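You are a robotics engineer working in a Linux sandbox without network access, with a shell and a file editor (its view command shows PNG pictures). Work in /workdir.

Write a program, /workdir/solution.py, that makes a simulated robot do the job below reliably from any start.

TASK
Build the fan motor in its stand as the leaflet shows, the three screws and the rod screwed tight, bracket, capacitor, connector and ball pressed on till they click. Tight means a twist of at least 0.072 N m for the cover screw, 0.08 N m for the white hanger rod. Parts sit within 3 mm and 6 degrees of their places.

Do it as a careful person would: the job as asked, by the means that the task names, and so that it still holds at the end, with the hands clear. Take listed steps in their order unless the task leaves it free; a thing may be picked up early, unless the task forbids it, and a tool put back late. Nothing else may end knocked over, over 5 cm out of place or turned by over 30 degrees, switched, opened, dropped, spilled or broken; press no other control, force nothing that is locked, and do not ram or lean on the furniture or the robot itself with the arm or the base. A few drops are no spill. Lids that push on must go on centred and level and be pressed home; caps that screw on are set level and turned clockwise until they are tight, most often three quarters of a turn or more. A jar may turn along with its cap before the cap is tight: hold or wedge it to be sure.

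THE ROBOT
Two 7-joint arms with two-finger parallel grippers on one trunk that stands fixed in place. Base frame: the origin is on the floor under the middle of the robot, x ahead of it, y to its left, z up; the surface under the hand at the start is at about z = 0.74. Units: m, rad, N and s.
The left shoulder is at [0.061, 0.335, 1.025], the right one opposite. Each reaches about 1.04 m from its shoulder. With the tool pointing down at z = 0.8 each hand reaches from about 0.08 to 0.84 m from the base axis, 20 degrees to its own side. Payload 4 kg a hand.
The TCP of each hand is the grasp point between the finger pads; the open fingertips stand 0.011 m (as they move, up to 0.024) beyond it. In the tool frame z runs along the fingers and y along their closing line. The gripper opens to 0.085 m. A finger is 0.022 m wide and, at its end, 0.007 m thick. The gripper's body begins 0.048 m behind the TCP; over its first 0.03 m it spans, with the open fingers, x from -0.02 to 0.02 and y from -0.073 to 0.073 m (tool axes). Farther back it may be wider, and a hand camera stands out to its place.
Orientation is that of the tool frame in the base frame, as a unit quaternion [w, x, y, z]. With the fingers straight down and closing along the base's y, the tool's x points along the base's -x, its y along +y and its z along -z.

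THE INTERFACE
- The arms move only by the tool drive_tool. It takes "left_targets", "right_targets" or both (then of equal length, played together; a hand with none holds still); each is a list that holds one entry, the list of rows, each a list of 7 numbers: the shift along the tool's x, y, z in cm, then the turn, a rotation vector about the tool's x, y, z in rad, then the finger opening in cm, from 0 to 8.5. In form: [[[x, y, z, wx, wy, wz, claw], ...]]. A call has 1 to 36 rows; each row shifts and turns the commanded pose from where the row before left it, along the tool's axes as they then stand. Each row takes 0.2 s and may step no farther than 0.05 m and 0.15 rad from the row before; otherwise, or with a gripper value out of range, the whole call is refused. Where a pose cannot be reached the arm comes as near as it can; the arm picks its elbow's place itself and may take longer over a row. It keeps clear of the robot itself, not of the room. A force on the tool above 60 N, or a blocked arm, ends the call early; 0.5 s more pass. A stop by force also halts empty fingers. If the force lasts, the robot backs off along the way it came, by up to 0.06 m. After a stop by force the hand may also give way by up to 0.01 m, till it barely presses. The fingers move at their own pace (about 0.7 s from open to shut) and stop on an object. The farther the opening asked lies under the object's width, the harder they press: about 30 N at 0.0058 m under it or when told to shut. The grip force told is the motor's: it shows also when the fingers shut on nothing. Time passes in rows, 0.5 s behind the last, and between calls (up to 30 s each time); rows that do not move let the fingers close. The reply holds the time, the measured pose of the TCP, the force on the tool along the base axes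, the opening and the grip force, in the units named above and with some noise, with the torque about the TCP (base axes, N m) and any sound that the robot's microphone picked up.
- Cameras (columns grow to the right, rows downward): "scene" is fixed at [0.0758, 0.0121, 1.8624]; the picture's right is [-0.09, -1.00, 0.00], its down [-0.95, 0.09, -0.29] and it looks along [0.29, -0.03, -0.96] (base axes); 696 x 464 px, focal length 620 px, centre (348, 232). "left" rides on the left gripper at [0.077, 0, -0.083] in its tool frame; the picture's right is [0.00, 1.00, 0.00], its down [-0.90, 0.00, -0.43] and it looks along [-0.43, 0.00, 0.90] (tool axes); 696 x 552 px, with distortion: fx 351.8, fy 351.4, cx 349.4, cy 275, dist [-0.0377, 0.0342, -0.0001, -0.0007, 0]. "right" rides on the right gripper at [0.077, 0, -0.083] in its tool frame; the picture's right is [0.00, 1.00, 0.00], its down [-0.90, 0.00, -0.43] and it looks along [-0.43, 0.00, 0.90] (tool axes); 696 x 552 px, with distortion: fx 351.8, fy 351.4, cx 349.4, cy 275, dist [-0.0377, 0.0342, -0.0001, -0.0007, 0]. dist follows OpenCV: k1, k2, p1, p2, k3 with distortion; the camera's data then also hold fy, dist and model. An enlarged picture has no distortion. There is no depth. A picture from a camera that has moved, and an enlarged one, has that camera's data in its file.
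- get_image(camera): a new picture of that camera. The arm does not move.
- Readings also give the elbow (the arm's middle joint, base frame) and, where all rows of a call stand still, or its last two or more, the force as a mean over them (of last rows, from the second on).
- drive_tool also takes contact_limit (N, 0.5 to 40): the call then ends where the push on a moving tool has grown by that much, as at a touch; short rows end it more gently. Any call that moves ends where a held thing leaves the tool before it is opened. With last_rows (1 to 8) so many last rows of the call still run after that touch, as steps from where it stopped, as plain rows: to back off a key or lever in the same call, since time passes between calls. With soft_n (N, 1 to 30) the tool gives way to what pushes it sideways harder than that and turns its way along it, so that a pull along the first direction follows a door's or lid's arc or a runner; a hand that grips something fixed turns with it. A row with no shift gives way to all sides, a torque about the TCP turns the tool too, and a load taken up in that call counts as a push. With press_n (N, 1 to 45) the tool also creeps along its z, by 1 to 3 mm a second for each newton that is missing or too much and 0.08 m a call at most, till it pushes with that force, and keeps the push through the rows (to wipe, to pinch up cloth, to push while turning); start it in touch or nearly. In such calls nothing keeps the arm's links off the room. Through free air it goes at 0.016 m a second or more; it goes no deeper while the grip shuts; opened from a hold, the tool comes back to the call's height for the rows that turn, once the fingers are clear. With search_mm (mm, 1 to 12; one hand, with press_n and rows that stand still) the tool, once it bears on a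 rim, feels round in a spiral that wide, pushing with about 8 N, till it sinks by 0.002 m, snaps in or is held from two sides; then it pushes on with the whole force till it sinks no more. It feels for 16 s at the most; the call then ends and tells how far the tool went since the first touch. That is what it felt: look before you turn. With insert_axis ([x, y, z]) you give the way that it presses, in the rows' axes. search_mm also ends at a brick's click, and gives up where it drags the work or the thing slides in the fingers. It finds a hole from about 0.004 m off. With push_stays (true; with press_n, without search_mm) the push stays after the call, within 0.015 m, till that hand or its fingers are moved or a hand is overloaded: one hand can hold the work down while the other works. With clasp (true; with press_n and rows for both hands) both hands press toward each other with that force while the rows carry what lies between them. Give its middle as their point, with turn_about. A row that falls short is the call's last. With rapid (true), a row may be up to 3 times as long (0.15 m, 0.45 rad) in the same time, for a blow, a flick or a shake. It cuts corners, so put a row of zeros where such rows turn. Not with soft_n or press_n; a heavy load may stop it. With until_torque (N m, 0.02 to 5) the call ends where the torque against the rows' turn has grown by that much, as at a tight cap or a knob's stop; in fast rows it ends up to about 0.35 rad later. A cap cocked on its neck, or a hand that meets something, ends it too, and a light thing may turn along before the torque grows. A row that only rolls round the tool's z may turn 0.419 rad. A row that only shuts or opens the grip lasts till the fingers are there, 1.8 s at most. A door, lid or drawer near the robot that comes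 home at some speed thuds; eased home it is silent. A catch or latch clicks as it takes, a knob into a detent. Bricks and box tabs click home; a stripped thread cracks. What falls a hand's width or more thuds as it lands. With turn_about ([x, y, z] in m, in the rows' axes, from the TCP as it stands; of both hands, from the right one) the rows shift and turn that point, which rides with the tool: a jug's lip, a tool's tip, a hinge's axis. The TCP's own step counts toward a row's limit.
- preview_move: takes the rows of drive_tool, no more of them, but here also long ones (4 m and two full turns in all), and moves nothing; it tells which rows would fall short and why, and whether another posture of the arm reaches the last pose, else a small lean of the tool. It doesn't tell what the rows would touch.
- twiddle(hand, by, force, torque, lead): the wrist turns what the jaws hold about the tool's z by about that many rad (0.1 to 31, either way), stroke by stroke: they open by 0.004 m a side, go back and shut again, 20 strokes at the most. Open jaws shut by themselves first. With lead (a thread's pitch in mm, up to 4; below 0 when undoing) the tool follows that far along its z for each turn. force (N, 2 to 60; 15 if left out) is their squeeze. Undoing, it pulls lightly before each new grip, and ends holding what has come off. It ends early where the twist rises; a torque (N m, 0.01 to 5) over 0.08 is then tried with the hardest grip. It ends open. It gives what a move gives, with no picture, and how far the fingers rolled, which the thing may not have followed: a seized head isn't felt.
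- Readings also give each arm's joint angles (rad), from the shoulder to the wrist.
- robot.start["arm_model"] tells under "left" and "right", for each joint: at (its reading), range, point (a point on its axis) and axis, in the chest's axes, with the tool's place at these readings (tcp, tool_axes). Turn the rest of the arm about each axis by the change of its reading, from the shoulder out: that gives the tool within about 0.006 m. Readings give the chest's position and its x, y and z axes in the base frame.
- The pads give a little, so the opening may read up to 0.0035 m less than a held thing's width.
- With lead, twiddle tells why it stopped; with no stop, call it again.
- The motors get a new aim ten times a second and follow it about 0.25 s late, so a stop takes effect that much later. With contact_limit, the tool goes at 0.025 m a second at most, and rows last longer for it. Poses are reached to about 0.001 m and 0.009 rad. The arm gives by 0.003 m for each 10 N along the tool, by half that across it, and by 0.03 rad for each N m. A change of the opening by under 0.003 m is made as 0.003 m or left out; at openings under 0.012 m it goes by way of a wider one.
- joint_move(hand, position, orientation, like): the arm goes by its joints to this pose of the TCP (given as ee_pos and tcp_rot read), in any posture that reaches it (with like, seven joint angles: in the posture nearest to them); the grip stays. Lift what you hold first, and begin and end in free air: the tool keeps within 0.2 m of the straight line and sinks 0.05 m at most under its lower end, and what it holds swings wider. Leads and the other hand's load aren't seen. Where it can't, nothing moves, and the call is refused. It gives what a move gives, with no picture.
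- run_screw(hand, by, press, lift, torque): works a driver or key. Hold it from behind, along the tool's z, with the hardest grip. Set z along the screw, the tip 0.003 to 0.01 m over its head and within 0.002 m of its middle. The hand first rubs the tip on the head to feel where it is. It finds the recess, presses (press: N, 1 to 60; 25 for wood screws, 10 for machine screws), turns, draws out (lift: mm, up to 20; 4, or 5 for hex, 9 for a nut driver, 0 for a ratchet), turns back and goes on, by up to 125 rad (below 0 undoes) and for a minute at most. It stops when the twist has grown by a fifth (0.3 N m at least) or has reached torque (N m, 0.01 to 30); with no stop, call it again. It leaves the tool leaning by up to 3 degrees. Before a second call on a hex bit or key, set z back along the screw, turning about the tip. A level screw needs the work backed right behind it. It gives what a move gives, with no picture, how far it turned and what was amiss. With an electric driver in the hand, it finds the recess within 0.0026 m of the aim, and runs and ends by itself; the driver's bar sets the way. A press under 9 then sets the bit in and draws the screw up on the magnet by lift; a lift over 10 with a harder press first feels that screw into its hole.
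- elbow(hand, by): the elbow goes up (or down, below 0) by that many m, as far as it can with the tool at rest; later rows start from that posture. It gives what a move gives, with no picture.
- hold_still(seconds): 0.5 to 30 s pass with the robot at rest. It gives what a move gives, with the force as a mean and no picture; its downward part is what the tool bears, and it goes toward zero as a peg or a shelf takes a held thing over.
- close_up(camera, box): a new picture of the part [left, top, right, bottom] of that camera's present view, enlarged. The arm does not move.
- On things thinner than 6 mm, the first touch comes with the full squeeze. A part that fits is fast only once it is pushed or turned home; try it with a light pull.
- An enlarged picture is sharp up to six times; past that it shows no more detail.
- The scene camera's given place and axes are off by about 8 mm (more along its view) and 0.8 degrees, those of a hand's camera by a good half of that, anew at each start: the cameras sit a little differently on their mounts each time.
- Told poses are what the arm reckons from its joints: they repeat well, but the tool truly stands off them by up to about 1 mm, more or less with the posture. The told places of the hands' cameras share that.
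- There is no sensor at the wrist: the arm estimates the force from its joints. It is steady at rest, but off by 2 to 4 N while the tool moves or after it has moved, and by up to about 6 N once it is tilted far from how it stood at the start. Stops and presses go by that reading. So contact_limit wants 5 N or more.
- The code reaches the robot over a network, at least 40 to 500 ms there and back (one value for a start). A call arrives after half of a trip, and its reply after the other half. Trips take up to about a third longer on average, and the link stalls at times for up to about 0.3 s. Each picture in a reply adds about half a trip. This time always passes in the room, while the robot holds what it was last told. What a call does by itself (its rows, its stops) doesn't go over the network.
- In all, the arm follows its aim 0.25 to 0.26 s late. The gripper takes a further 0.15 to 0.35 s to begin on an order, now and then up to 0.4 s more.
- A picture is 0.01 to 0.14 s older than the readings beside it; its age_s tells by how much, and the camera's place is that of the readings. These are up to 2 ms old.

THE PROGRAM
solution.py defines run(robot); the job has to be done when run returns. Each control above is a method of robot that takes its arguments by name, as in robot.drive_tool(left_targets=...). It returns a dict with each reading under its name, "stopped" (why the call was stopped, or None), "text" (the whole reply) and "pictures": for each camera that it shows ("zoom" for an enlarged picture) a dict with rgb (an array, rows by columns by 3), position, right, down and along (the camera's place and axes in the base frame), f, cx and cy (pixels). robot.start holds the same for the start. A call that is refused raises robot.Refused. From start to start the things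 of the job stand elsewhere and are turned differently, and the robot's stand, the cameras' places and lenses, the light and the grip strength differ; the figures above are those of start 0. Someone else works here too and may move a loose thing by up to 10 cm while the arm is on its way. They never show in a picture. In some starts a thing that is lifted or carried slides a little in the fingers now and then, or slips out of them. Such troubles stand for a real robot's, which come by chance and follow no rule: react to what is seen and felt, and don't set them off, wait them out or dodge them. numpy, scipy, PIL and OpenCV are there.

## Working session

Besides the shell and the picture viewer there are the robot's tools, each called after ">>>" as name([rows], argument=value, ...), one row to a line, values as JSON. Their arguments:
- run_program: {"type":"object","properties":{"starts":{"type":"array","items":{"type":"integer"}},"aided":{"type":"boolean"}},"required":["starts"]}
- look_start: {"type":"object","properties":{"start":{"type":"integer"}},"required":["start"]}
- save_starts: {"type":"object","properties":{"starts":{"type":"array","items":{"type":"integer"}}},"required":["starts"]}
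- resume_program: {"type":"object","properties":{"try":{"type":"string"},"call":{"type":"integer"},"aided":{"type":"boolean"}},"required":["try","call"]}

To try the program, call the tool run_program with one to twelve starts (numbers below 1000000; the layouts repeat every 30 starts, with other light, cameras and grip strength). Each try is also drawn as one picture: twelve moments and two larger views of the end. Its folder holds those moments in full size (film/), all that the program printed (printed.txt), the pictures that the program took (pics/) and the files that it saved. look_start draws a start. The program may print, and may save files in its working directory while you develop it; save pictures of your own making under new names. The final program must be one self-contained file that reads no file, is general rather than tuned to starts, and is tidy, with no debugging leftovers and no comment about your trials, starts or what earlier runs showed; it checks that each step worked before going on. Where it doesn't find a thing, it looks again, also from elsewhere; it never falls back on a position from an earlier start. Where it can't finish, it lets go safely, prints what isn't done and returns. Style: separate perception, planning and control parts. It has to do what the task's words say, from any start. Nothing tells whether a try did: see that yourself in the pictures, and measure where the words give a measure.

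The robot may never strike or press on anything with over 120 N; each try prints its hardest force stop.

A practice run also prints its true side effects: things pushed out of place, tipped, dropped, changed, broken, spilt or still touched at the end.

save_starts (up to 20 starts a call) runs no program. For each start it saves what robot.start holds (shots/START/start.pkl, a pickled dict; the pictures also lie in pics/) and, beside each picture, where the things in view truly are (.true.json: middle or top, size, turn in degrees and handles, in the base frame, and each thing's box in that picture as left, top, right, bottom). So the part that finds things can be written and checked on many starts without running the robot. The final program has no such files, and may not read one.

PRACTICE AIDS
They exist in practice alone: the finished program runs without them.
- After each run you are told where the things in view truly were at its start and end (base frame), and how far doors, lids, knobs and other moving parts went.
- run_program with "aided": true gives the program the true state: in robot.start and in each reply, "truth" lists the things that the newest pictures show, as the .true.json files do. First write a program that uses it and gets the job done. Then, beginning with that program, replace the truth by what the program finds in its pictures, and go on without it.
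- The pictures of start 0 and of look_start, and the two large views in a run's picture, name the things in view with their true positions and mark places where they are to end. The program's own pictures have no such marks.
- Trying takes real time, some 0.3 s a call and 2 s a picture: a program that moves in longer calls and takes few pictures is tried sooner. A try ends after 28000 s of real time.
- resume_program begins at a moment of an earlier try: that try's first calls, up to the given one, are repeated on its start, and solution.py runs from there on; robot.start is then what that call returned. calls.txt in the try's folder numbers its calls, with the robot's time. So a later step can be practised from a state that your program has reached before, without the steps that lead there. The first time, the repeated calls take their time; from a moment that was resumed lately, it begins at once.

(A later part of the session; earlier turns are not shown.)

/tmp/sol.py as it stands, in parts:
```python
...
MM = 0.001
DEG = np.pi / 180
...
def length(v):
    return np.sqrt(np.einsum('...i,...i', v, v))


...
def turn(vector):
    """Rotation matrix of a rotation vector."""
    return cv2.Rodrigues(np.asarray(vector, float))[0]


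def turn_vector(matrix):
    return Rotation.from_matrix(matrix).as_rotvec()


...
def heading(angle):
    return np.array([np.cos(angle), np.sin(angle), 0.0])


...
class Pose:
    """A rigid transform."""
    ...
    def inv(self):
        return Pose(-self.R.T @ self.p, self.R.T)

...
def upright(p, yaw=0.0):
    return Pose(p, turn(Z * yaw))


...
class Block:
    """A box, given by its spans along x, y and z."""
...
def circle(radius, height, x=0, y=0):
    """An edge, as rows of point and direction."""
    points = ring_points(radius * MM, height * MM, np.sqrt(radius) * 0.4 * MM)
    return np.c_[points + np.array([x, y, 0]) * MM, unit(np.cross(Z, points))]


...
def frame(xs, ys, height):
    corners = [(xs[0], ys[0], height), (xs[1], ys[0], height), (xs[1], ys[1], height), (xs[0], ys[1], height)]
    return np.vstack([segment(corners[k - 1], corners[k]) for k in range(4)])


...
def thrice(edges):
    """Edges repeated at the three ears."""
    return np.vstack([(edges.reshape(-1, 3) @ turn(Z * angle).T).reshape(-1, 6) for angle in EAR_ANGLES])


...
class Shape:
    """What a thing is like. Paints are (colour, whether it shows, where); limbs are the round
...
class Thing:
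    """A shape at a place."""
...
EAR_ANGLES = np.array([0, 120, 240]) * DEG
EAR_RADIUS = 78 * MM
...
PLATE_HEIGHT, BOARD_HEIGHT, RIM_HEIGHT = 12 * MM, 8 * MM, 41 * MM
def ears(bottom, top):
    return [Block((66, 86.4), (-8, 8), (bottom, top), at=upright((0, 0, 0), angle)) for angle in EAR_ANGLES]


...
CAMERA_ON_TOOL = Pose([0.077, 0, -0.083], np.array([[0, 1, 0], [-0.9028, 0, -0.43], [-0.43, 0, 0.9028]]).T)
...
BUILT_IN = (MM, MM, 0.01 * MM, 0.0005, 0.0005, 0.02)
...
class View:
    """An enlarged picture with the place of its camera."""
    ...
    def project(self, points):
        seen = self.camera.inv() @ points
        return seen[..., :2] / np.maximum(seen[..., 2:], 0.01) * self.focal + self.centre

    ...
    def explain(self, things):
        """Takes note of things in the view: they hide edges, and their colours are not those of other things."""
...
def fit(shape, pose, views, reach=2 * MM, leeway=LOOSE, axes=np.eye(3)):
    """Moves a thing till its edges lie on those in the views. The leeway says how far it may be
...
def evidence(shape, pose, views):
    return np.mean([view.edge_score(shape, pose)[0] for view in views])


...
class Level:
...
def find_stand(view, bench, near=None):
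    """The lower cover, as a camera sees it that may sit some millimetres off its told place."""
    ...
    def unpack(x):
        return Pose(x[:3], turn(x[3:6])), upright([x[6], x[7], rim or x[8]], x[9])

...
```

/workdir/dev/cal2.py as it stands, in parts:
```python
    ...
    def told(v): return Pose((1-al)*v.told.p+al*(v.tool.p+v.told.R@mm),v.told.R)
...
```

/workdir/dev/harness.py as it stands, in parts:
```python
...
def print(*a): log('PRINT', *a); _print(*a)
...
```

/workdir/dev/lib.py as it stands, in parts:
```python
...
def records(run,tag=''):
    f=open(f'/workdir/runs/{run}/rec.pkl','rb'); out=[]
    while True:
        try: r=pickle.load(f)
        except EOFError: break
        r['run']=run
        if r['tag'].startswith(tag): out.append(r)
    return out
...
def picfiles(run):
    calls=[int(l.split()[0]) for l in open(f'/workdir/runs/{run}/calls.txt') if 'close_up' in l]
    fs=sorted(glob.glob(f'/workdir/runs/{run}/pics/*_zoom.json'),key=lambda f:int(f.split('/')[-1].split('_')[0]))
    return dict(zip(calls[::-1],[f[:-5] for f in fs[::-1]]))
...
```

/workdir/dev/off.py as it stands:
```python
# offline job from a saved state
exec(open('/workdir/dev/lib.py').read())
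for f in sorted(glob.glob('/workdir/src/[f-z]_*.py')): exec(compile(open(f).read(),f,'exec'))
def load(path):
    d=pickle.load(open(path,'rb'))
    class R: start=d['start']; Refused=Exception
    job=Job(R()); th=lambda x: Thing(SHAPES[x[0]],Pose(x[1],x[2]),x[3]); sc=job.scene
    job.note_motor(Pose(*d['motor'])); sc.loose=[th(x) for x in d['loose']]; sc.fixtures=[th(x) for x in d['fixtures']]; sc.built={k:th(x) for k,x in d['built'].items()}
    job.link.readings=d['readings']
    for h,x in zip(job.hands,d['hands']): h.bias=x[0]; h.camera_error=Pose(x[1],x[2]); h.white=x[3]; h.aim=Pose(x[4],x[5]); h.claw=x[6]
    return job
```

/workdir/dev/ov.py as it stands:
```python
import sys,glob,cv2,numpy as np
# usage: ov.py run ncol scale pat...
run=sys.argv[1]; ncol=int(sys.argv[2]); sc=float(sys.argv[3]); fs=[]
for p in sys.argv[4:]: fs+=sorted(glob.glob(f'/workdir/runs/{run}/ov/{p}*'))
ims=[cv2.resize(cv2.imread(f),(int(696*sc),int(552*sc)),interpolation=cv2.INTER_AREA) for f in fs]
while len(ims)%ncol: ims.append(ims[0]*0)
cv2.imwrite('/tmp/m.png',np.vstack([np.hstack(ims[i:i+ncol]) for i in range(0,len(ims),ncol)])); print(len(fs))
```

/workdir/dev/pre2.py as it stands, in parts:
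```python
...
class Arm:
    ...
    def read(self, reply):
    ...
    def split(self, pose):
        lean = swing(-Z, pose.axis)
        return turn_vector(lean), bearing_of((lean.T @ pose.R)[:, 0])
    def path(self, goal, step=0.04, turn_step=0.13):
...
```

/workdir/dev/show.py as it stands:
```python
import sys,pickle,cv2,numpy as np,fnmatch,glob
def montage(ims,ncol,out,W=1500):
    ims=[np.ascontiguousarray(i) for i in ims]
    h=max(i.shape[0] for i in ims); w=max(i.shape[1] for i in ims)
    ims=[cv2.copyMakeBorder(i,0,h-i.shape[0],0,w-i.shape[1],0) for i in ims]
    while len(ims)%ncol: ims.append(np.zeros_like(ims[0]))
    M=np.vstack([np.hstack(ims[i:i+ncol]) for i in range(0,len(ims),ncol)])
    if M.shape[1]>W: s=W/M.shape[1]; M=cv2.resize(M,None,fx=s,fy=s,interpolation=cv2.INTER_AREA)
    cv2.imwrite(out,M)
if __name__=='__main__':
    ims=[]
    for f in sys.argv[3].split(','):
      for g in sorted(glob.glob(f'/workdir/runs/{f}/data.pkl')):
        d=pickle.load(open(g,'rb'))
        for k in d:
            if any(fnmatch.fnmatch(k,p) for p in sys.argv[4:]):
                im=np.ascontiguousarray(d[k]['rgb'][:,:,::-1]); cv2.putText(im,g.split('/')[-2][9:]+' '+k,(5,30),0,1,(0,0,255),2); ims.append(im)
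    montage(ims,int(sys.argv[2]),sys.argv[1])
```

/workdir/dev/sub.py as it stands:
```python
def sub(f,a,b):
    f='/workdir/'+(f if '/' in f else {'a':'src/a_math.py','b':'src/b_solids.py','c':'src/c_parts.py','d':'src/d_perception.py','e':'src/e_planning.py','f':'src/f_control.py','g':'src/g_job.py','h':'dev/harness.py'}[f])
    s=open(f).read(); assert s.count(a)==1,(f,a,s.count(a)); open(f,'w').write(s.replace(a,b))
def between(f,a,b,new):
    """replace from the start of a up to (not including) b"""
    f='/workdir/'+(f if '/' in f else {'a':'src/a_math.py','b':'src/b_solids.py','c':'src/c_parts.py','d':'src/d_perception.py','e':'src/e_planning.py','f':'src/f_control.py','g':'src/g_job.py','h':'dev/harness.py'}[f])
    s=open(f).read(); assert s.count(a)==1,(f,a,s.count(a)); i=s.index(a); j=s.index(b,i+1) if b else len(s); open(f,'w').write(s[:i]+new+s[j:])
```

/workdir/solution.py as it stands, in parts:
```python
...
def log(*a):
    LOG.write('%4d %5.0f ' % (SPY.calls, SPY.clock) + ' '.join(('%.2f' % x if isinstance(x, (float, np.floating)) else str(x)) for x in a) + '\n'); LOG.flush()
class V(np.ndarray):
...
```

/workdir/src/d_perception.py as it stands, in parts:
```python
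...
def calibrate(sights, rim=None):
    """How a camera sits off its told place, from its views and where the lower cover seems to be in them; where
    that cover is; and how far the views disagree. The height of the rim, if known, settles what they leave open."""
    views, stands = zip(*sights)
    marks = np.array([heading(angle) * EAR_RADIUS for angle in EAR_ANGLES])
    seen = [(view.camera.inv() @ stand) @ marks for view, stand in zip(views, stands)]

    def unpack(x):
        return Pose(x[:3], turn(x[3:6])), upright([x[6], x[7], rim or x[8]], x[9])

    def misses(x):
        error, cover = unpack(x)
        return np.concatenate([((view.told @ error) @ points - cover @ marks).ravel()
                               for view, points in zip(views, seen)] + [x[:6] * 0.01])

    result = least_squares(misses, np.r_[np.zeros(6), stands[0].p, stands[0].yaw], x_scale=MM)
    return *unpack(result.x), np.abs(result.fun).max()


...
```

View /tmp/m.png

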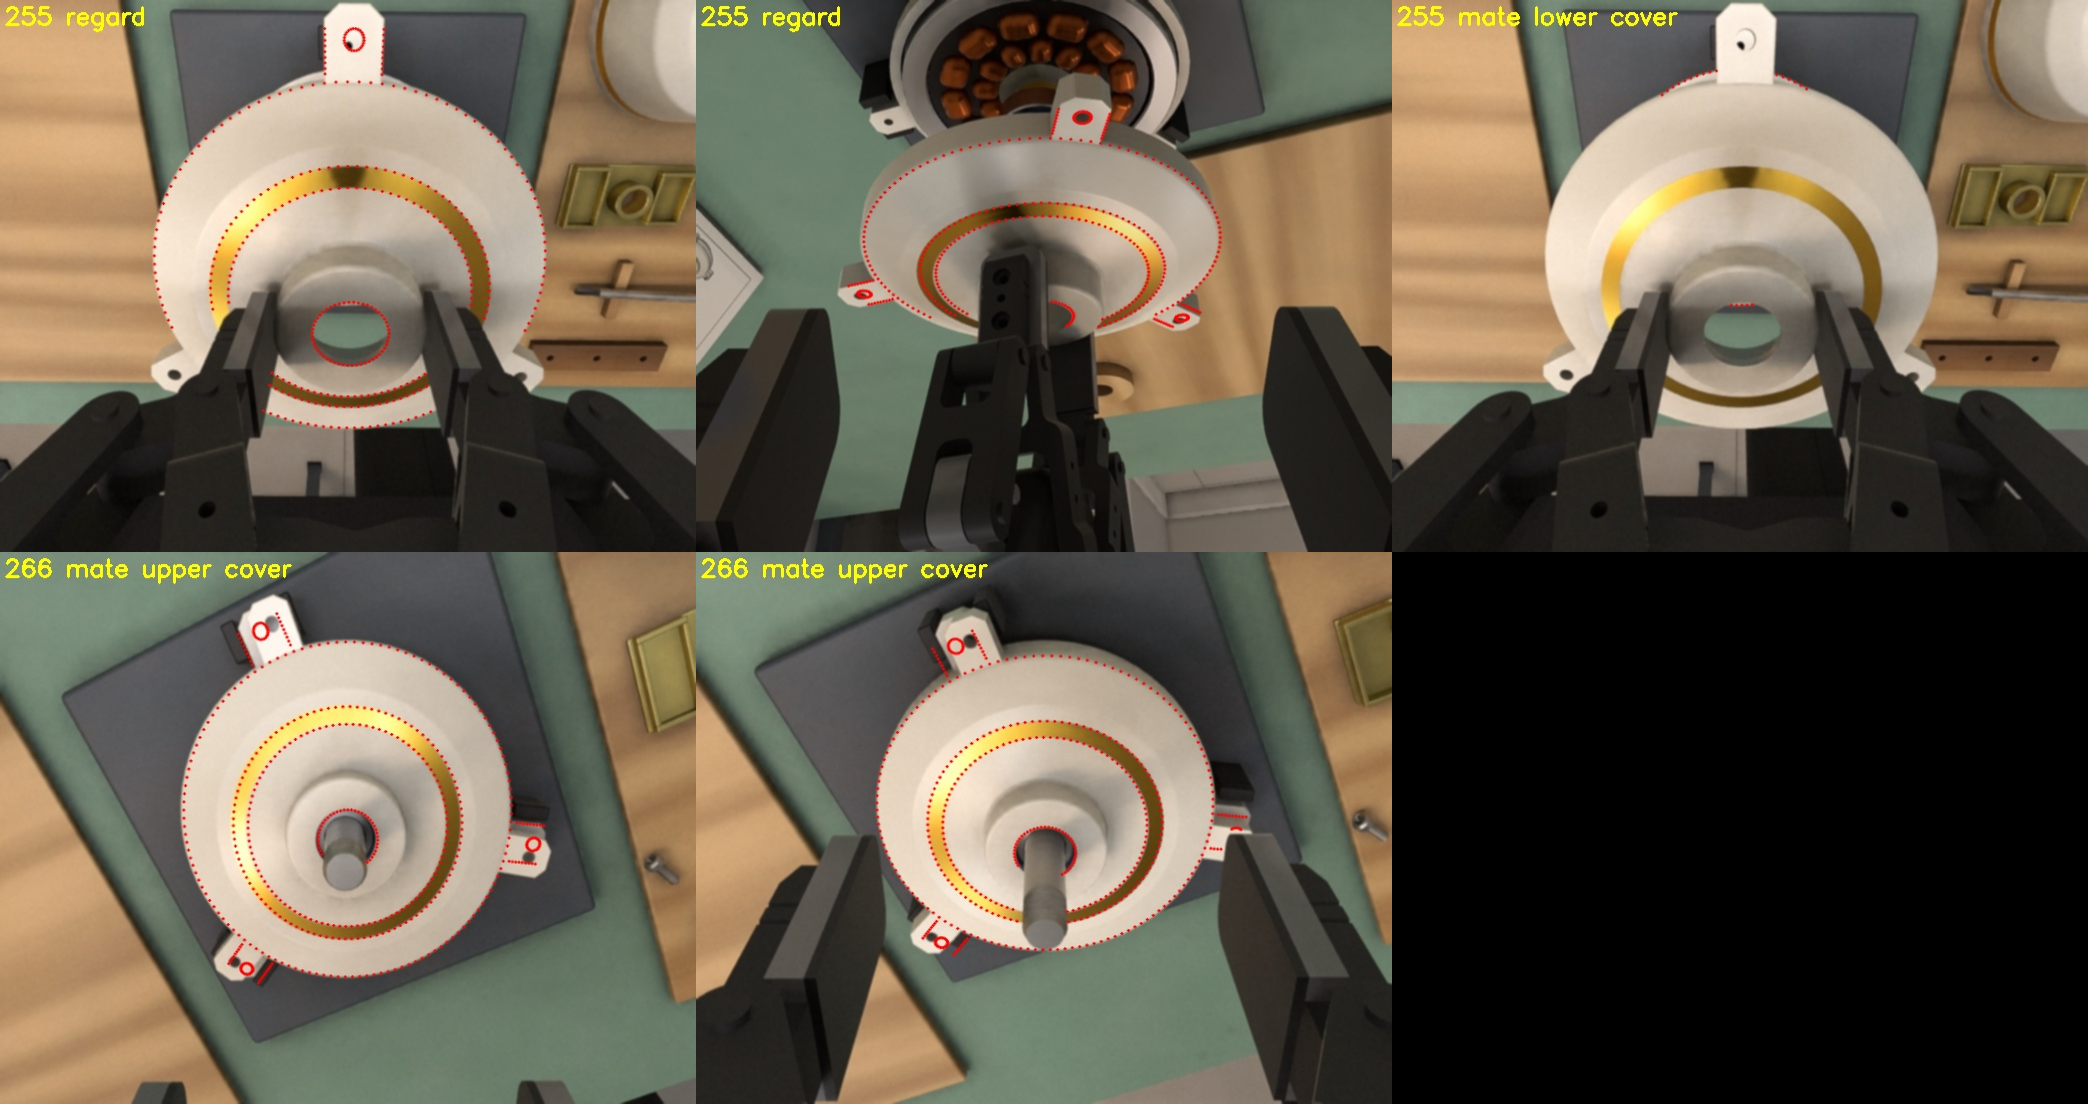

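```bash
cd /workdir && cat > /tmp/t.py <<'E'
exec(open('/workdir/dev/off.py').read())
run='031_start22'; job=load(sorted(glob.glob(f'runs/{run}/state_*.pkl'))[0]); m=job.scene.motor
ims=[]
for c,f in sorted(picfiles(run).items())[1:7]:
    p=json.load(open(f+'.json')); h=job.hands[0] if len(ims)<9 else job.hands[1]
    p['rgb']=np.array(Image.open(f+'.png').convert('RGB')); p['position']=np.array(p['position'])+h.bias
    v=View(p,h.camera_error,h.white)
    for a in EAR_ANGLES:
        E=m@upright((0,0,0),a); c0=v.project(E@np.array([.078,0,-.005])); s=7
        im=cv2.warpAffine((np.clip(p['rgb'][:,:,::-1]/255.,0,1)**0.55*255).astype(np.uint8),np.array([[s*.6,0,220-s*.6*c0[0]],[0,s*.6,220-s*.6*c0[1]]]),(440,440),flags=cv2.INTER_CUBIC)
        for sg in (-1,1):
            P=frame((71,85),(sg*9,sg*15),float(sys.argv[1]))[:,:3]
            for u in v.project(E@P): cv2.circle(im,tuple(((u-c0)*s*.6+220).astype(int)),1,(0,0,255),-1)
        for u in v.project(E@frame((68,86),(-8,8),0)[:,:3]): cv2.circle(im,tuple(((u-c0)*s*.6+220).astype(int)),1,(0,255,0),-1)
        ims.append(im)
ims=ims[:9]+[ims[0]*0]
cv2.imwrite('/tmp/m.png',np.vstack([np.hstack(ims[i:i+5]) for i in range(0,len(ims),5)]))
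E
python3 /tmp/t.py -5
```

```text
(no output)
```

View /tmp/m.png

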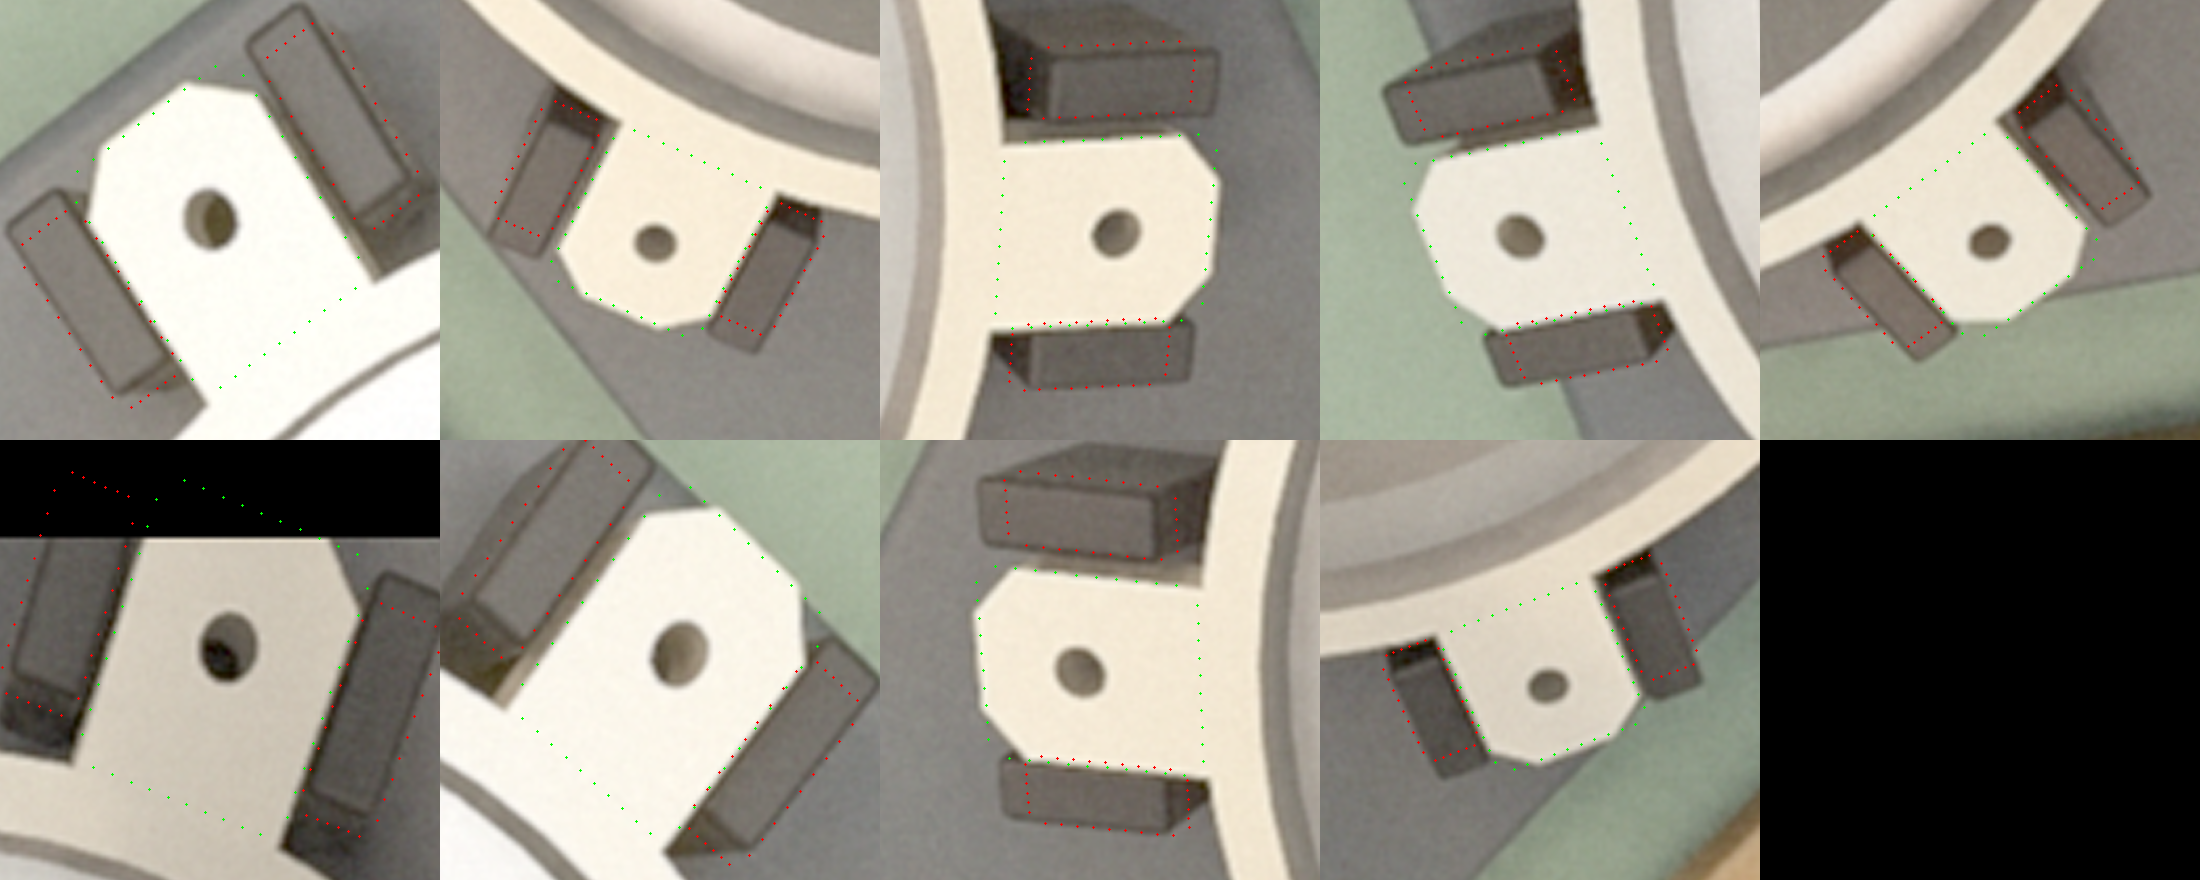

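```bash
cd /workdir && cat > /tmp/t.py <<'E'
exec(open('/workdir/dev/off.py').read())
for run in ['031_start22','031_start4','031_start19','031_start8','031_start14']:
    job=load(sorted(glob.glob(f'runs/{run}/state_*.pkl'))[0]); m=job.scene.motor; V=[]
    for c,f in sorted(picfiles(run).items())[1:4]:
        p=json.load(open(f+'.json')); h=job.hands[0]
        p['rgb']=np.array(Image.open(f+'.png').convert('RGB')); p['position']=np.array(p['position'])+h.bias
        v=View(p,h.camera_error,h.white); v.explain([Thing(Shape('x',ears(-8,0)),m)]); V.append(v)
    best=[]
    for z in np.arange(-8,-1,0.5):
      for y0 in (8.3,8.6,9):
        S=Shape('p',[Block((0,1),(0,1),(0,1))],edges=[thrice(np.vstack([frame((73,88),(s*y0,s*(y0+6)),z) for s in (-1,1)]))])
        P=fit(S,m,V,1*MM,BUILT_IN); best.append((round(evidence(S,P,V),3),z,y0,round(P.yaw/DEG,2)))
    print(run,round(m.yaw/DEG,2),[tuple(map(float,b)) for b in sorted(best)[::-1][:4]])
E
python3 /tmp/t.py; grep -h "remeasured \(upper\|lower\) cover" runs/031_start4/log.txt | head -6; python3 - <<'E'
exec(open('/workdir/dev/lib.py').read())
for run in sorted(glob.glob('/workdir/runs/031_*')):
    run=run.split('/')[-1]; out=[]
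    for r in records(run):
        if r.get('truth'):
            t={o['name']:o['yaw'] for o in r['truth']}
            x=(t.get('lower motor cover'),t.get('upper motor cover'))
            if not out or out[-1][1:]!=x: out.append((r['at'],*x))
    print(run,[o for o in out if o[1] is not None][:14])
E
```

```text
031_start22 0.02 [(0.719, -5.5, 8.6, 0.18), (0.712, -5.5, 9.0, 0.01), (0.712, -6.0, 8.6, 0.24), (0.704, -5.0, 8.6, 0.15)]
031_start4 1.29 [(0.731, -5.5, 8.6, 1.35), (0.723, -5.0, 8.6, 1.37), (0.722, -6.0, 8.6, 1.36), (0.717, -5.5, 9.0, 1.26)]
031_start19 0.72 [(0.739, -5.5, 8.6, 0.89), (0.736, -6.0, 8.6, 0.81), (0.729, -5.0, 8.6, 0.9), (0.726, -6.0, 9.0, 0.78)]
031_start8 0.65 [(0.708, -5.5, 8.6, 0.78), (0.706, -5.0, 8.6, 0.77), (0.696, -5.5, 9.0, 0.65), (0.69, -4.5, 8.6, 0.68)]
031_start14 -0.55 [(0.718, -6.0, 8.6, -0.32), (0.715, -5.5, 8.6, -0.31), (0.711, -5.0, 8.6, -0.36), (0.706, -6.0, 9.0, -0.63)]
  84   195   remeasured lower cover (0.6 -0.3 0.0) tilt 0.0 yaw 1.3 edges [0.07]
 117   251   remeasured lower cover (-0.8 -1.0 0.0) tilt 0.0 yaw 1.3 edges [0.89]
 251   486   remeasured lower cover (0.2 0.9 -0.0) tilt 0.0 yaw 1.2 edges [0.76]
 288   560   remeasured upper cover (-0.1 0.4 -0.0) tilt 0.0 yaw -1.0 edges [0.37]
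 384   818   remeasured upper cover (1.2 0.9 -0.0) tilt 0.0 yaw 0.3 edges [0.24]
 558  1210   remeasured upper cover (-1.7 -0.9 0.0) tilt 0.0 yaw 2.2 edges [0.18]
031_start1 []
031_start10 []
031_start14 []
031_start17 []
031_start19 []
031_start2 []
031_start22 []
031_start4 []
031_start7 [(83, -90.0, -90.0), (116, -90.0, -90.0), (150, -90.0, -90.0), (201, -90.0, -90.0), (236, -90.0, -90.0), (280, -90.0, -89.0), (314, -90.0, -89.0), (425, -90.0, -89.0), (655, -90.0, -89.0), (675, -90.0, -89.0), (700, -90.0, -89.0), (775, -90.0, -89.0), (811, -90.0, -89.0), (952, -9.0, -9.0)]
031_start8 [(67, -90.0, -90.0), (83, -90.0, -90.0), (127, -90.0, -90.0), (149, -90.0, -90.0), (182, -90.0, -90.0), (216, -90.0, -90.0), (260, -90.0, -90.0), (398, -90.0, -90.0), (513, -90.0, -90.0), (598, -90.0, -90.0), (616, -90.0, -90.0), (648, -90.0, -90.0), (735, -90.0, -90.0), (803, -90.0, -90.0)]
```

```bash
cd /workdir && grep -h "calibrated" runs/03*/log.txt | sed 's/  */ /g; s/tilt 0.0//; s/white.*//' | cut -c1-150; cat > /tmp/t.py <<'E'
exec(open('/workdir/dev/off.py').read())
S={}
for run in sorted(glob.glob('runs/03[01]_*')):
    run=run[5:]; st=sorted(glob.glob(f'runs/{run}/state_*.pkl'))
    if not st or 'resumed' in open(f'runs/{run}/log.txt').read(): continue
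    job=load(st[0]); m=job.scene.motor
    cal=[int(l.split()[0]) for l in open(f'runs/{run}/log.txt') if 'calibrated' in l]
    for k,h in enumerate(job.hands):
        cs=[(c,f) for c,f in sorted(picfiles(run).items()) if (cal[0] if k else 0)<c<=cal[k]][-3:]; out=[]
        for c,f in cs:
            p=json.load(open(f+'.json')); p['rgb']=np.array(Image.open(f+'.png').convert('RGB'))
            v=View(p); s=find_stand(v,m.p[2]-RIM_HEIGHT,(m.p,.025))
            if s is None: continue
            out.append(((v.told.p,v.told.R),(s.p,s.R)))
        S[run,h.name]=(out,m.p[2]-h.bias[2])
pickle.dump(S,open('/tmp/cal.pkl','wb'))
E
python3 /tmp/t.py
```

```text
 23 66 calibrated left (-0.4 1.2 6.5) (-1.9 -5.2 1.9) motor (467.2 6.3 781.0)  yaw 0.3 bias (0.0 0.0 0.0) miss 0.28 n 3 
 43 113 calibrated right (-2.9 -1.0 1.6) (6.4 3.5 -4.7) motor (467.2 6.3 781.0)  yaw 0.3 bias (-1.3 0.7 0.2) miss 0.39 n 3 
 22 64 calibrated left (0.3 -1.6 -3.4) (-0.7 -1.1 -5.1) motor (618.5 106.6 781.5)  yaw 0.7 bias (0.0 0.0 0.0) miss 0.25 n 3 
 42 113 calibrated right (-3.1 -1.5 -6.4) (6.2 3.0 -9.0) motor (618.5 106.6 781.5)  yaw 0.7 bias (0.1 -0.1 -0.2) miss 0.39 n 3 
 23 64 calibrated left (0.3 -1.3 -0.9) (2.2 -0.6 -13.6) motor (567.5 106.3 781.2)  yaw 0.7 bias (0.0 0.0 0.0) miss 0.27 n 3 
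 42 110 calibrated right (0.5 0.1 4.2) (-3.8 5.6 2.7) motor (567.5 106.3 781.2)  yaw 0.7 bias (0.3 -0.6 0.5) miss 0.43 n 3 
 22 55 calibrated left (-0.6 0.3 -0.0) (-2.9 3.3 -8.4) motor (468.6 156.4 781.6)  yaw 0.6 bias (0.0 0.0 0.0) miss 0.37 n 3 
 42 96 calibrated right (-2.9 -0.7 6.6) (-3.2 2.6 -12.0) motor (468.6 156.4 781.6)  yaw 0.6 bias (0.9 -0.7 0.1) miss 0.38 n 3 
 22 60 calibrated left (1.0 -1.7 2.2) (-6.4 -6.2 -0.3) motor (567.4 157.3 782.0)  yaw 0.4 bias (0.0 0.0 0.0) miss 0.32 n 3 
 42 104 calibrated right (1.5 2.0 -0.6) (1.3 1.5 1.0) motor (567.4 157.3 782.0)  yaw 0.4 bias (-0.4 0.4 0.7) miss 0.17 n 3 
 23 65 calibrated left (-4.1 0.7 1.5) (-10.0 -5.4 -11.2) motor (568.9 106.4 781.5)  yaw 0.6 bias (0.0 0.0 0.0) miss 0.18 n 3 
 42 112 calibrated right (1.5 -3.5 9.1) (5.8 -1.9 -9.1) motor (568.9 106.4 781.5)  yaw 0.6 bias (0.3 -0.3 0.1) miss 0.17 n 3 
 23 56 calibrated left (-0.9 3.4 -2.4) (7.5 -3.9 2.2) motor (516.9 57.0 781.2)  yaw -0.6 bias (0.0 0.0 0.0) miss 0.38 n 3 
 42 96 calibrated right (-0.9 2.8 1.4) (-11.5 2.1 5.9) motor (516.9 57.0 781.2)  yaw -0.6 bias (-0.5 -0.5 -0.2) miss 0.25 n 3 
 23 66 calibrated left (1.3 -1.6 -3.3) (-0.3 -8.4 10.0) motor (618.6 106.4 781.4)  yaw -0.3 bias (0.0 0.0 0.0) miss 0.12 n 3 
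 42 114 calibrated right (-3.1 -1.5 -6.3) (5.5 3.2 -12.6) motor (618.6 106.4 781.4)  yaw -0.3 bias (0.4 -0.1 0.1) miss 0.26 n 3 
 23 56 calibrated left (-2.3 3.8 -6.1) (-0.7 2.2 -9.4) motor (568.6 105.6 782.0)  yaw 0.7 bias (0.0 0.0 0.0) miss 0.24 n 3 
 42 98 calibrated right (-2.8 0.5 12.8) (4.8 1.7 3.7) motor (568.6 105.6 782.0)  yaw 0.7 bias (-0.3 -2.5 -0.4) miss 0.44 n 3 
 23 66 calibrated left (0.4 -1.5 -1.0) (1.5 0.6 -16.7) motor (567.4 106.2 781.1)  yaw 0.9 bias (0.0 0.0 0.0) miss 0.21 n 3 
 42 113 calibrated right (-0.5 -0.1 4.2) (-4.9 15.3 -16.7) motor (567.4 106.2 781.1)  yaw 0.9 bias (-0.0 -0.7 0.3) miss 0.32 n 3 
 23 63 calibrated left (-0.9 -1.5 6.7) (6.4 6.7 5.0) motor (568.3 7.6 781.4)  yaw 0.0 bias (0.0 0.0 0.0) miss 0.39 n 3 
 42 105 calibrated right (4.7 -2.5 -4.5) (3.0 3.5 -30.9) motor (568.3 7.6 781.4)  yaw 0.0 bias (0.4 0.2 -0.1) miss 0.31 n 3 
 23 61 calibrated left (-0.9 -3.1 -10.8) (-0.3 5.7 -17.8) motor (418.4 8.0 781.4)  yaw 1.3 bias (0.0 0.0 0.0) miss 0.20 n 3 
 42 104 calibrated right (5.0 3.2 -1.2) (0.1 -11.3 16.2) motor (418.4 8.0 781.4)  yaw 1.3 bias (0.5 0.5 0.2) miss 0.35 n 3 
 21 54 calibrated left (-0.6 0.2 -0.0) (-3.9 4.1 -10.4) motor (468.6 156.5 781.7)  yaw 0.7 bias (0.0 0.0 0.0) miss 0.19 n 3 
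 41 95 calibrated right (-1.3 -0.9 6.7) (-3.6 -8.6 11.0) motor (468.6 156.5 781.7)  yaw 0.7 bias (0.9 -0.6 0.3) miss 0.28 n 3 
 22 57 calibrated left (-0.2 0.8 2.8) (-0.9 8.8 -10.9) motor (418.1 56.1 781.3)  yaw 0.6 bias (0.0 0.0 0.0) miss 0.57 n 3 
 41 97 calibrated right (-3.2 -1.2 2.8) (-10.9 -9.7 12.1) motor (418.1 56.1 781.3)  yaw 0.6 bias (-0.4 -0.7 -0.2) miss 0.19 n 3 
```

```bash
cd /workdir && cat > /tmp/t.py <<'E'
exec(open('/workdir/dev/lib.py').read())
S=pickle.load(open('/tmp/cal.pkl','rb'))
marks=np.array([heading(a)*EAR_RADIUS for a in EAR_ANGLES])
def cal(sights,rim,wt,wr):
    T=[Pose(*a) for a,b in sights]; seen=[(Pose(*a).inv()@Pose(*b))@marks for a,b in sights]
    un=lambda x:(Pose(x[:3],turn(x[3:6])),upright([x[6],x[7],rim],x[9]))
    def m(x):
        e,c=un(x); return np.concatenate([((t@e)@p-c@marks).ravel() for t,p in zip(T,seen)]+[x[:3]*wt,x[3:6]*wr])
    r=least_squares(m,np.r_[np.zeros(6),sights[0][1][0],0],x_scale=MM); return *un(r.x),np.abs(r.fun[:-6]).max()
for wt,wr in [(.01,.01),(.01,.03),(.05,.03),(.05,.05),(.1,.05),(.1,.1)]:
    R={k:cal(*v,wt,wr) for k,v in S.items() if len(v[0])==3}
    y=np.array([r[1].yaw/DEG for r in R.values()])
    rep=[]
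    for (run,h),r in R.items():
        o=(run.replace('030','031'),h)
        if run.startswith('030') and o in R:
            pts=CAMERA_ON_TOOL.inv()@np.array([[0,0,.03],[0,0,.08],[0,0,.15],[.05,0,.12]]); rep.append(length(r[0]@pts-R[o][0]@pts)*1e3)
    print(wt,wr,'yaw mean %.2f rms %.2f max %.2f'%(y.mean(),np.sqrt((y**2).mean()),np.abs(y).max()),'miss %.2f %.2f'%(np.mean([r[2] for r in R.values()])*1e3,np.max([r[2] for r in R.values()])*1e3),'repeat',np.mean(rep,0),np.max(rep,0), 'err rms',np.sqrt(np.mean([np.r_[r[0].p,turn_vector(r[0].R)]**2 for r in R.values()],0))*1e3)
E
python3 /tmp/t.py
```

```text
0.01 0.01 yaw mean 0.27 rms 0.61 max 1.29 miss 0.29 0.57 repeat [0.36 0.36 0.37 0.39] [0.65 0.66 0.69 0.88] err rms [ 2.21  1.91  5.24  5.22  5.95 11.6 ]
0.01 0.03 yaw mean 0.12 rms 0.30 max 0.65 miss 0.30 0.60 repeat [0.19 0.19 0.21 0.25] [0.33 0.31 0.34 0.54] err rms [2.22 1.91 5.24 5.11 4.4  4.92]
0.05 0.03 yaw mean 0.12 rms 0.29 max 0.64 miss 0.30 0.60 repeat [0.19 0.19 0.21 0.25] [0.33 0.31 0.34 0.54] err rms [2.2  1.9  5.24 5.12 4.39 4.93]
0.05 0.05 yaw mean 0.07 rms 0.27 max 0.52 miss 0.31 0.60 repeat [0.19 0.18 0.19 0.21] [0.32 0.3  0.28 0.43] err rms [2.21 1.91 5.24 4.91 4.03 2.76]
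0.1 0.05 yaw mean 0.07 rms 0.27 max 0.52 miss 0.31 0.59 repeat [0.19 0.18 0.19 0.21] [0.32 0.3  0.28 0.43] err rms [2.18 1.89 5.24 4.93 4.02 2.79]
0.1 0.1 yaw mean 0.04 rms 0.30 max 0.69 miss 0.35 0.56 repeat [0.19 0.18 0.19 0.19] [0.39 0.34 0.27 0.37] err rms [2.18 1.93 5.24 4.14 3.36 1.55]
```

```bash
cd /workdir && python3 - <<'E'
import sys; sys.path.insert(0,'dev')
from sub import *
sub('d',"for view, points in zip(views, seen)] + [x[:6] * 0.01])","for view, points in zip(views, seen)] + [x[:3] * 0.02, x[3:6] * 0.04])")
sub('d',"return *unpack(result.x), np.abs(result.fun).max()","return *unpack(result.x), np.abs(result.fun[:-6]).max()")
E
grep -h "examined.*capacitor" runs/0{29,30,31}_*/log.txt | sed 's/  */ /g' | cut -c1-170; grep -h recognised runs/031_start14/log.txt | head -1; python3 dev/ov.py 031_start14 2 1 $(grep "examined.*capacitor" runs/031_start14/log.txt | head -1 | awk '{printf "%04d",$1}'); cp /tmp/m.png /tmp/m1.png;  python3 dev/ov.py 031_start8 2 1 0654 0668; python3 -c "
import cv2,numpy as np
cv2.imwrite('/tmp/m.png',np.vstack([cv2.imread('/tmp/m1.png'),cv2.imread('/tmp/m.png')]))"
```

```text
 658 1297 examined right capacitor q 0.71 (514.3 -198.4 761.3) tilt 0.0 yaw 0.5 moved (-1.0 1.9 -1.9) truth d(1.3 -0.4 0.3) t0 y-90.0
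 716 1405 examined left capacitor q 0.66 (694.5 121.6 753.3) tilt 0.0 yaw 147.0 moved (-4.5 1.8 5.3) truth d(0.5 -0.4 0.3) t0 y-124.0
 718 1677 examined right capacitor q 0.67 (461.8 -248.4 761.0) tilt 0.0 yaw -0.8 moved (-2.0 3.7 -0.8) truth d(-1.2 -0.4 0.0) t0 y-90.0
 849 1909 examined right capacitor q 0.73 (444.0 -252.2 756.2) tilt 90.0 yaw 4.1 moved (-0.5 -3.2 -10.7) truth d(0.0 -0.2 0.2) t90 y80.0
 857 1924 examined right capacitor q 0.70 (444.1 -252.1 756.2) tilt 90.0 yaw 3.7 moved (0.1 0.1 0.0) truth d(0.1 -0.1 0.2) t90 y80.0
 865 1940 examined right capacitor q 0.63 (443.5 -252.0 756.2) tilt 90.0 yaw 3.7 moved (-0.6 0.1 -0.0) truth d(-0.5 -0.0 0.2) t90 y80.0
 873 1955 examined right capacitor q 0.61 (443.6 -252.1 756.2) tilt 90.0 yaw 4.4 moved (0.1 -0.1 0.0) truth d(-0.4 -0.1 0.2) t90 y80.0
 881 1970 examined right capacitor q 0.67 (443.8 -252.0 756.2) tilt 90.0 yaw 3.7 moved (0.3 0.2 0.0) truth d(-0.2 0.0 0.2) t90 y80.0
 889 1985 examined right capacitor q 0.66 (443.8 -252.0 756.2) tilt 90.0 yaw 3.7 moved (-0.1 -0.0 -0.0) truth d(-0.2 0.0 0.2) t90 y80.0
 897 2000 examined right capacitor q 0.73 (443.9 -252.1 756.2) tilt 90.0 yaw 3.7 moved (0.1 -0.1 0.0) truth d(-0.1 -0.1 0.2) t90 y80.0
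 905 2016 examined right capacitor q 0.73 (443.8 -252.1 756.2) tilt 90.0 yaw 3.8 moved (-0.1 0.1 -0.0) truth d(-0.2 -0.1 0.2) t90 y80.0
 913 2031 examined right capacitor q 0.64 (443.5 -252.1 756.2) tilt 90.0 yaw 3.7 moved (-0.3 -0.0 -0.0) truth d(-0.5 -0.1 0.2) t90 y80.0
 921 2046 examined right capacitor q 0.68 (443.9 -252.0 756.2) tilt 90.0 yaw 3.8 moved (0.4 0.1 0.0) truth d(-0.1 -0.0 0.2) t90 y80.0
 806 1557 examined right capacitor q 0.71 (350.5 -225.4 756.6) tilt 90.0 yaw -111.1 moved (0.2 -0.4 -0.0) truth d(0.5 -0.4 0.6) t90 y-16.0
 815 1573 examined left capacitor q 0.72 (349.8 -225.0 756.6) tilt 90.0 yaw -110.9 moved (-0.7 0.4 0.0) truth d(-0.2 -0.0 0.6) t90 y-16.0
 832 1603 examined right capacitor q 0.71 (350.4 -225.4 756.6) tilt 90.0 yaw -111.2 moved (0.6 -0.3 -0.0) truth d(0.4 -0.4 0.6) t90 y-16.0
 842 1620 examined left capacitor q 0.65 (349.6 -225.2 756.6) tilt 90.0 yaw -111.2 moved (-0.8 0.2 0.0) truth d(-0.4 -0.2 0.6) t90 y-16.0
 859 1649 examined right capacitor q 0.71 (350.4 -225.4 756.6) tilt 90.0 yaw -110.9 moved (0.8 -0.2 -0.0) truth d(0.4 -0.4 0.6) t90 y-16.0
 869 1666 examined left capacitor q 0.67 (350.0 -225.1 756.6) tilt 90.0 yaw -111.0 moved (-0.4 0.3 0.0) truth d(-0.0 -0.1 0.6) t90 y-16.0
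 787 1708 examined right capacitor q 0.63 (563.8 -95.9 762.0) tilt 0.0 yaw -0.4 moved (-0.5 6.0 -0.2) truth d(-1.2 0.1 1.0) t0 y-91.0
 795 1725 examined left capacitor q 0.69 (564.8 -95.8 762.0) tilt 0.0 yaw 0.7 moved (1.0 0.1 0.0) truth d(-0.2 0.2 1.0) t0 y-91.0
 729 1450 examined right capacitor q 0.39 (548.7 -98.0 761.2) tilt 0.0 yaw 50.1 moved (1.5 -3.7 -6.5) truth d(2.7 -3.0 5.2) t90 y127.0
 878 1705 examined left capacitor q 0.52 (511.4 225.7 755.9) tilt 20.8 yaw -89.9 moved (-1.4 -2.0 -3.5) truth d(0.4 0.7 -0.1) t90 y0.0
1003 1919 examined left capacitor q 0.80 (519.8 84.8 848.2) tilt 114.9 yaw -3.3 moved (0.4 0.7 1.6) truth d(-0.2 -0.2 0.2) t113 y-94.0
1023 1952 examined left capacitor q 0.73 (511.7 227.4 756.2) tilt 90.0 yaw 89.9 moved (-0.3 0.8 -0.7) truth d(-1.3 0.4 0.2) t90 y-178.0
 884 2092 examined right capacitor q 0.69 (444.4 -252.8 756.1) tilt 90.0 yaw 4.6 moved (1.9 0.1 0.0) truth d(0.4 -0.8 0.1) t90 y80.0
 904 2127 examined right capacitor q 0.57 (592.9 -200.2 756.1) tilt 90.0 yaw -41.6 moved (-0.1 -1.3 0.2) truth d(-0.1 -1.2 0.1) t90 y37.0
 928 2177 examined right capacitor q 0.54 (577.5 -213.3 761.1) tilt 0.0 yaw -0.8 moved (0.5 0.1 -0.9) truth d(-0.5 -0.3 0.1) t0 y90.0
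 723 1460 examined right capacitor q 0.62 (349.4 -224.7 756.7) tilt 90.0 yaw -113.2 moved (2.2 -0.4 0.0) truth d(0.4 -0.7 0.7) t90 y-16.0
 731 1476 examined left capacitor q 0.61 (349.2 -225.4 756.7) tilt 90.0 yaw -111.0 moved (-0.2 -0.8 -0.0) truth d(0.2 -1.4 0.7) t90 y-16.0
 754 1521 examined right capacitor q 0.68 (479.8 -163.5 761.7) tilt 0.0 yaw 89.6 moved (0.9 0.4 0.1) truth d(0.8 0.5 0.7) t0 y180.0
 654 1371 examined right capacitor q 0.70 (409.3 -199.9 758.2) tilt 17.4 yaw -0.7 moved (-3.5 -0.5 -3.1) truth d(-3.7 -1.9 -2.8) t0 y-90.0
 668 1392 examined right capacitor q 0.61 (411.3 -198.7 761.3) tilt 0.0 yaw 0.0 moved (2.0 1.2 3.1) truth d(0.3 -0.7 0.3) t0 y-90.0
  62   124 recognised 18 of 18 screwdriver 0.54 443,-209; upper cover 0.83 556,268; stator 0.69 682,457; bell 0.90 665,-331; rotor ring 0.98 451,433; rod 0.71 626,-232; screw strip 0.73 387,-133; bracket 0.84 393,-282; ball 0.87 528,-330; capacitor 0.62 547,-94; connector 0.78 574,-223; bearing 0.91 386,213; bearing 0.82 495,533; collar 0.85 368,-69; spacer 0.86 364,408; screw 0.76 480,-209; screw 0.74 487,-110; screw 0.56 543,-133;
2
4
```

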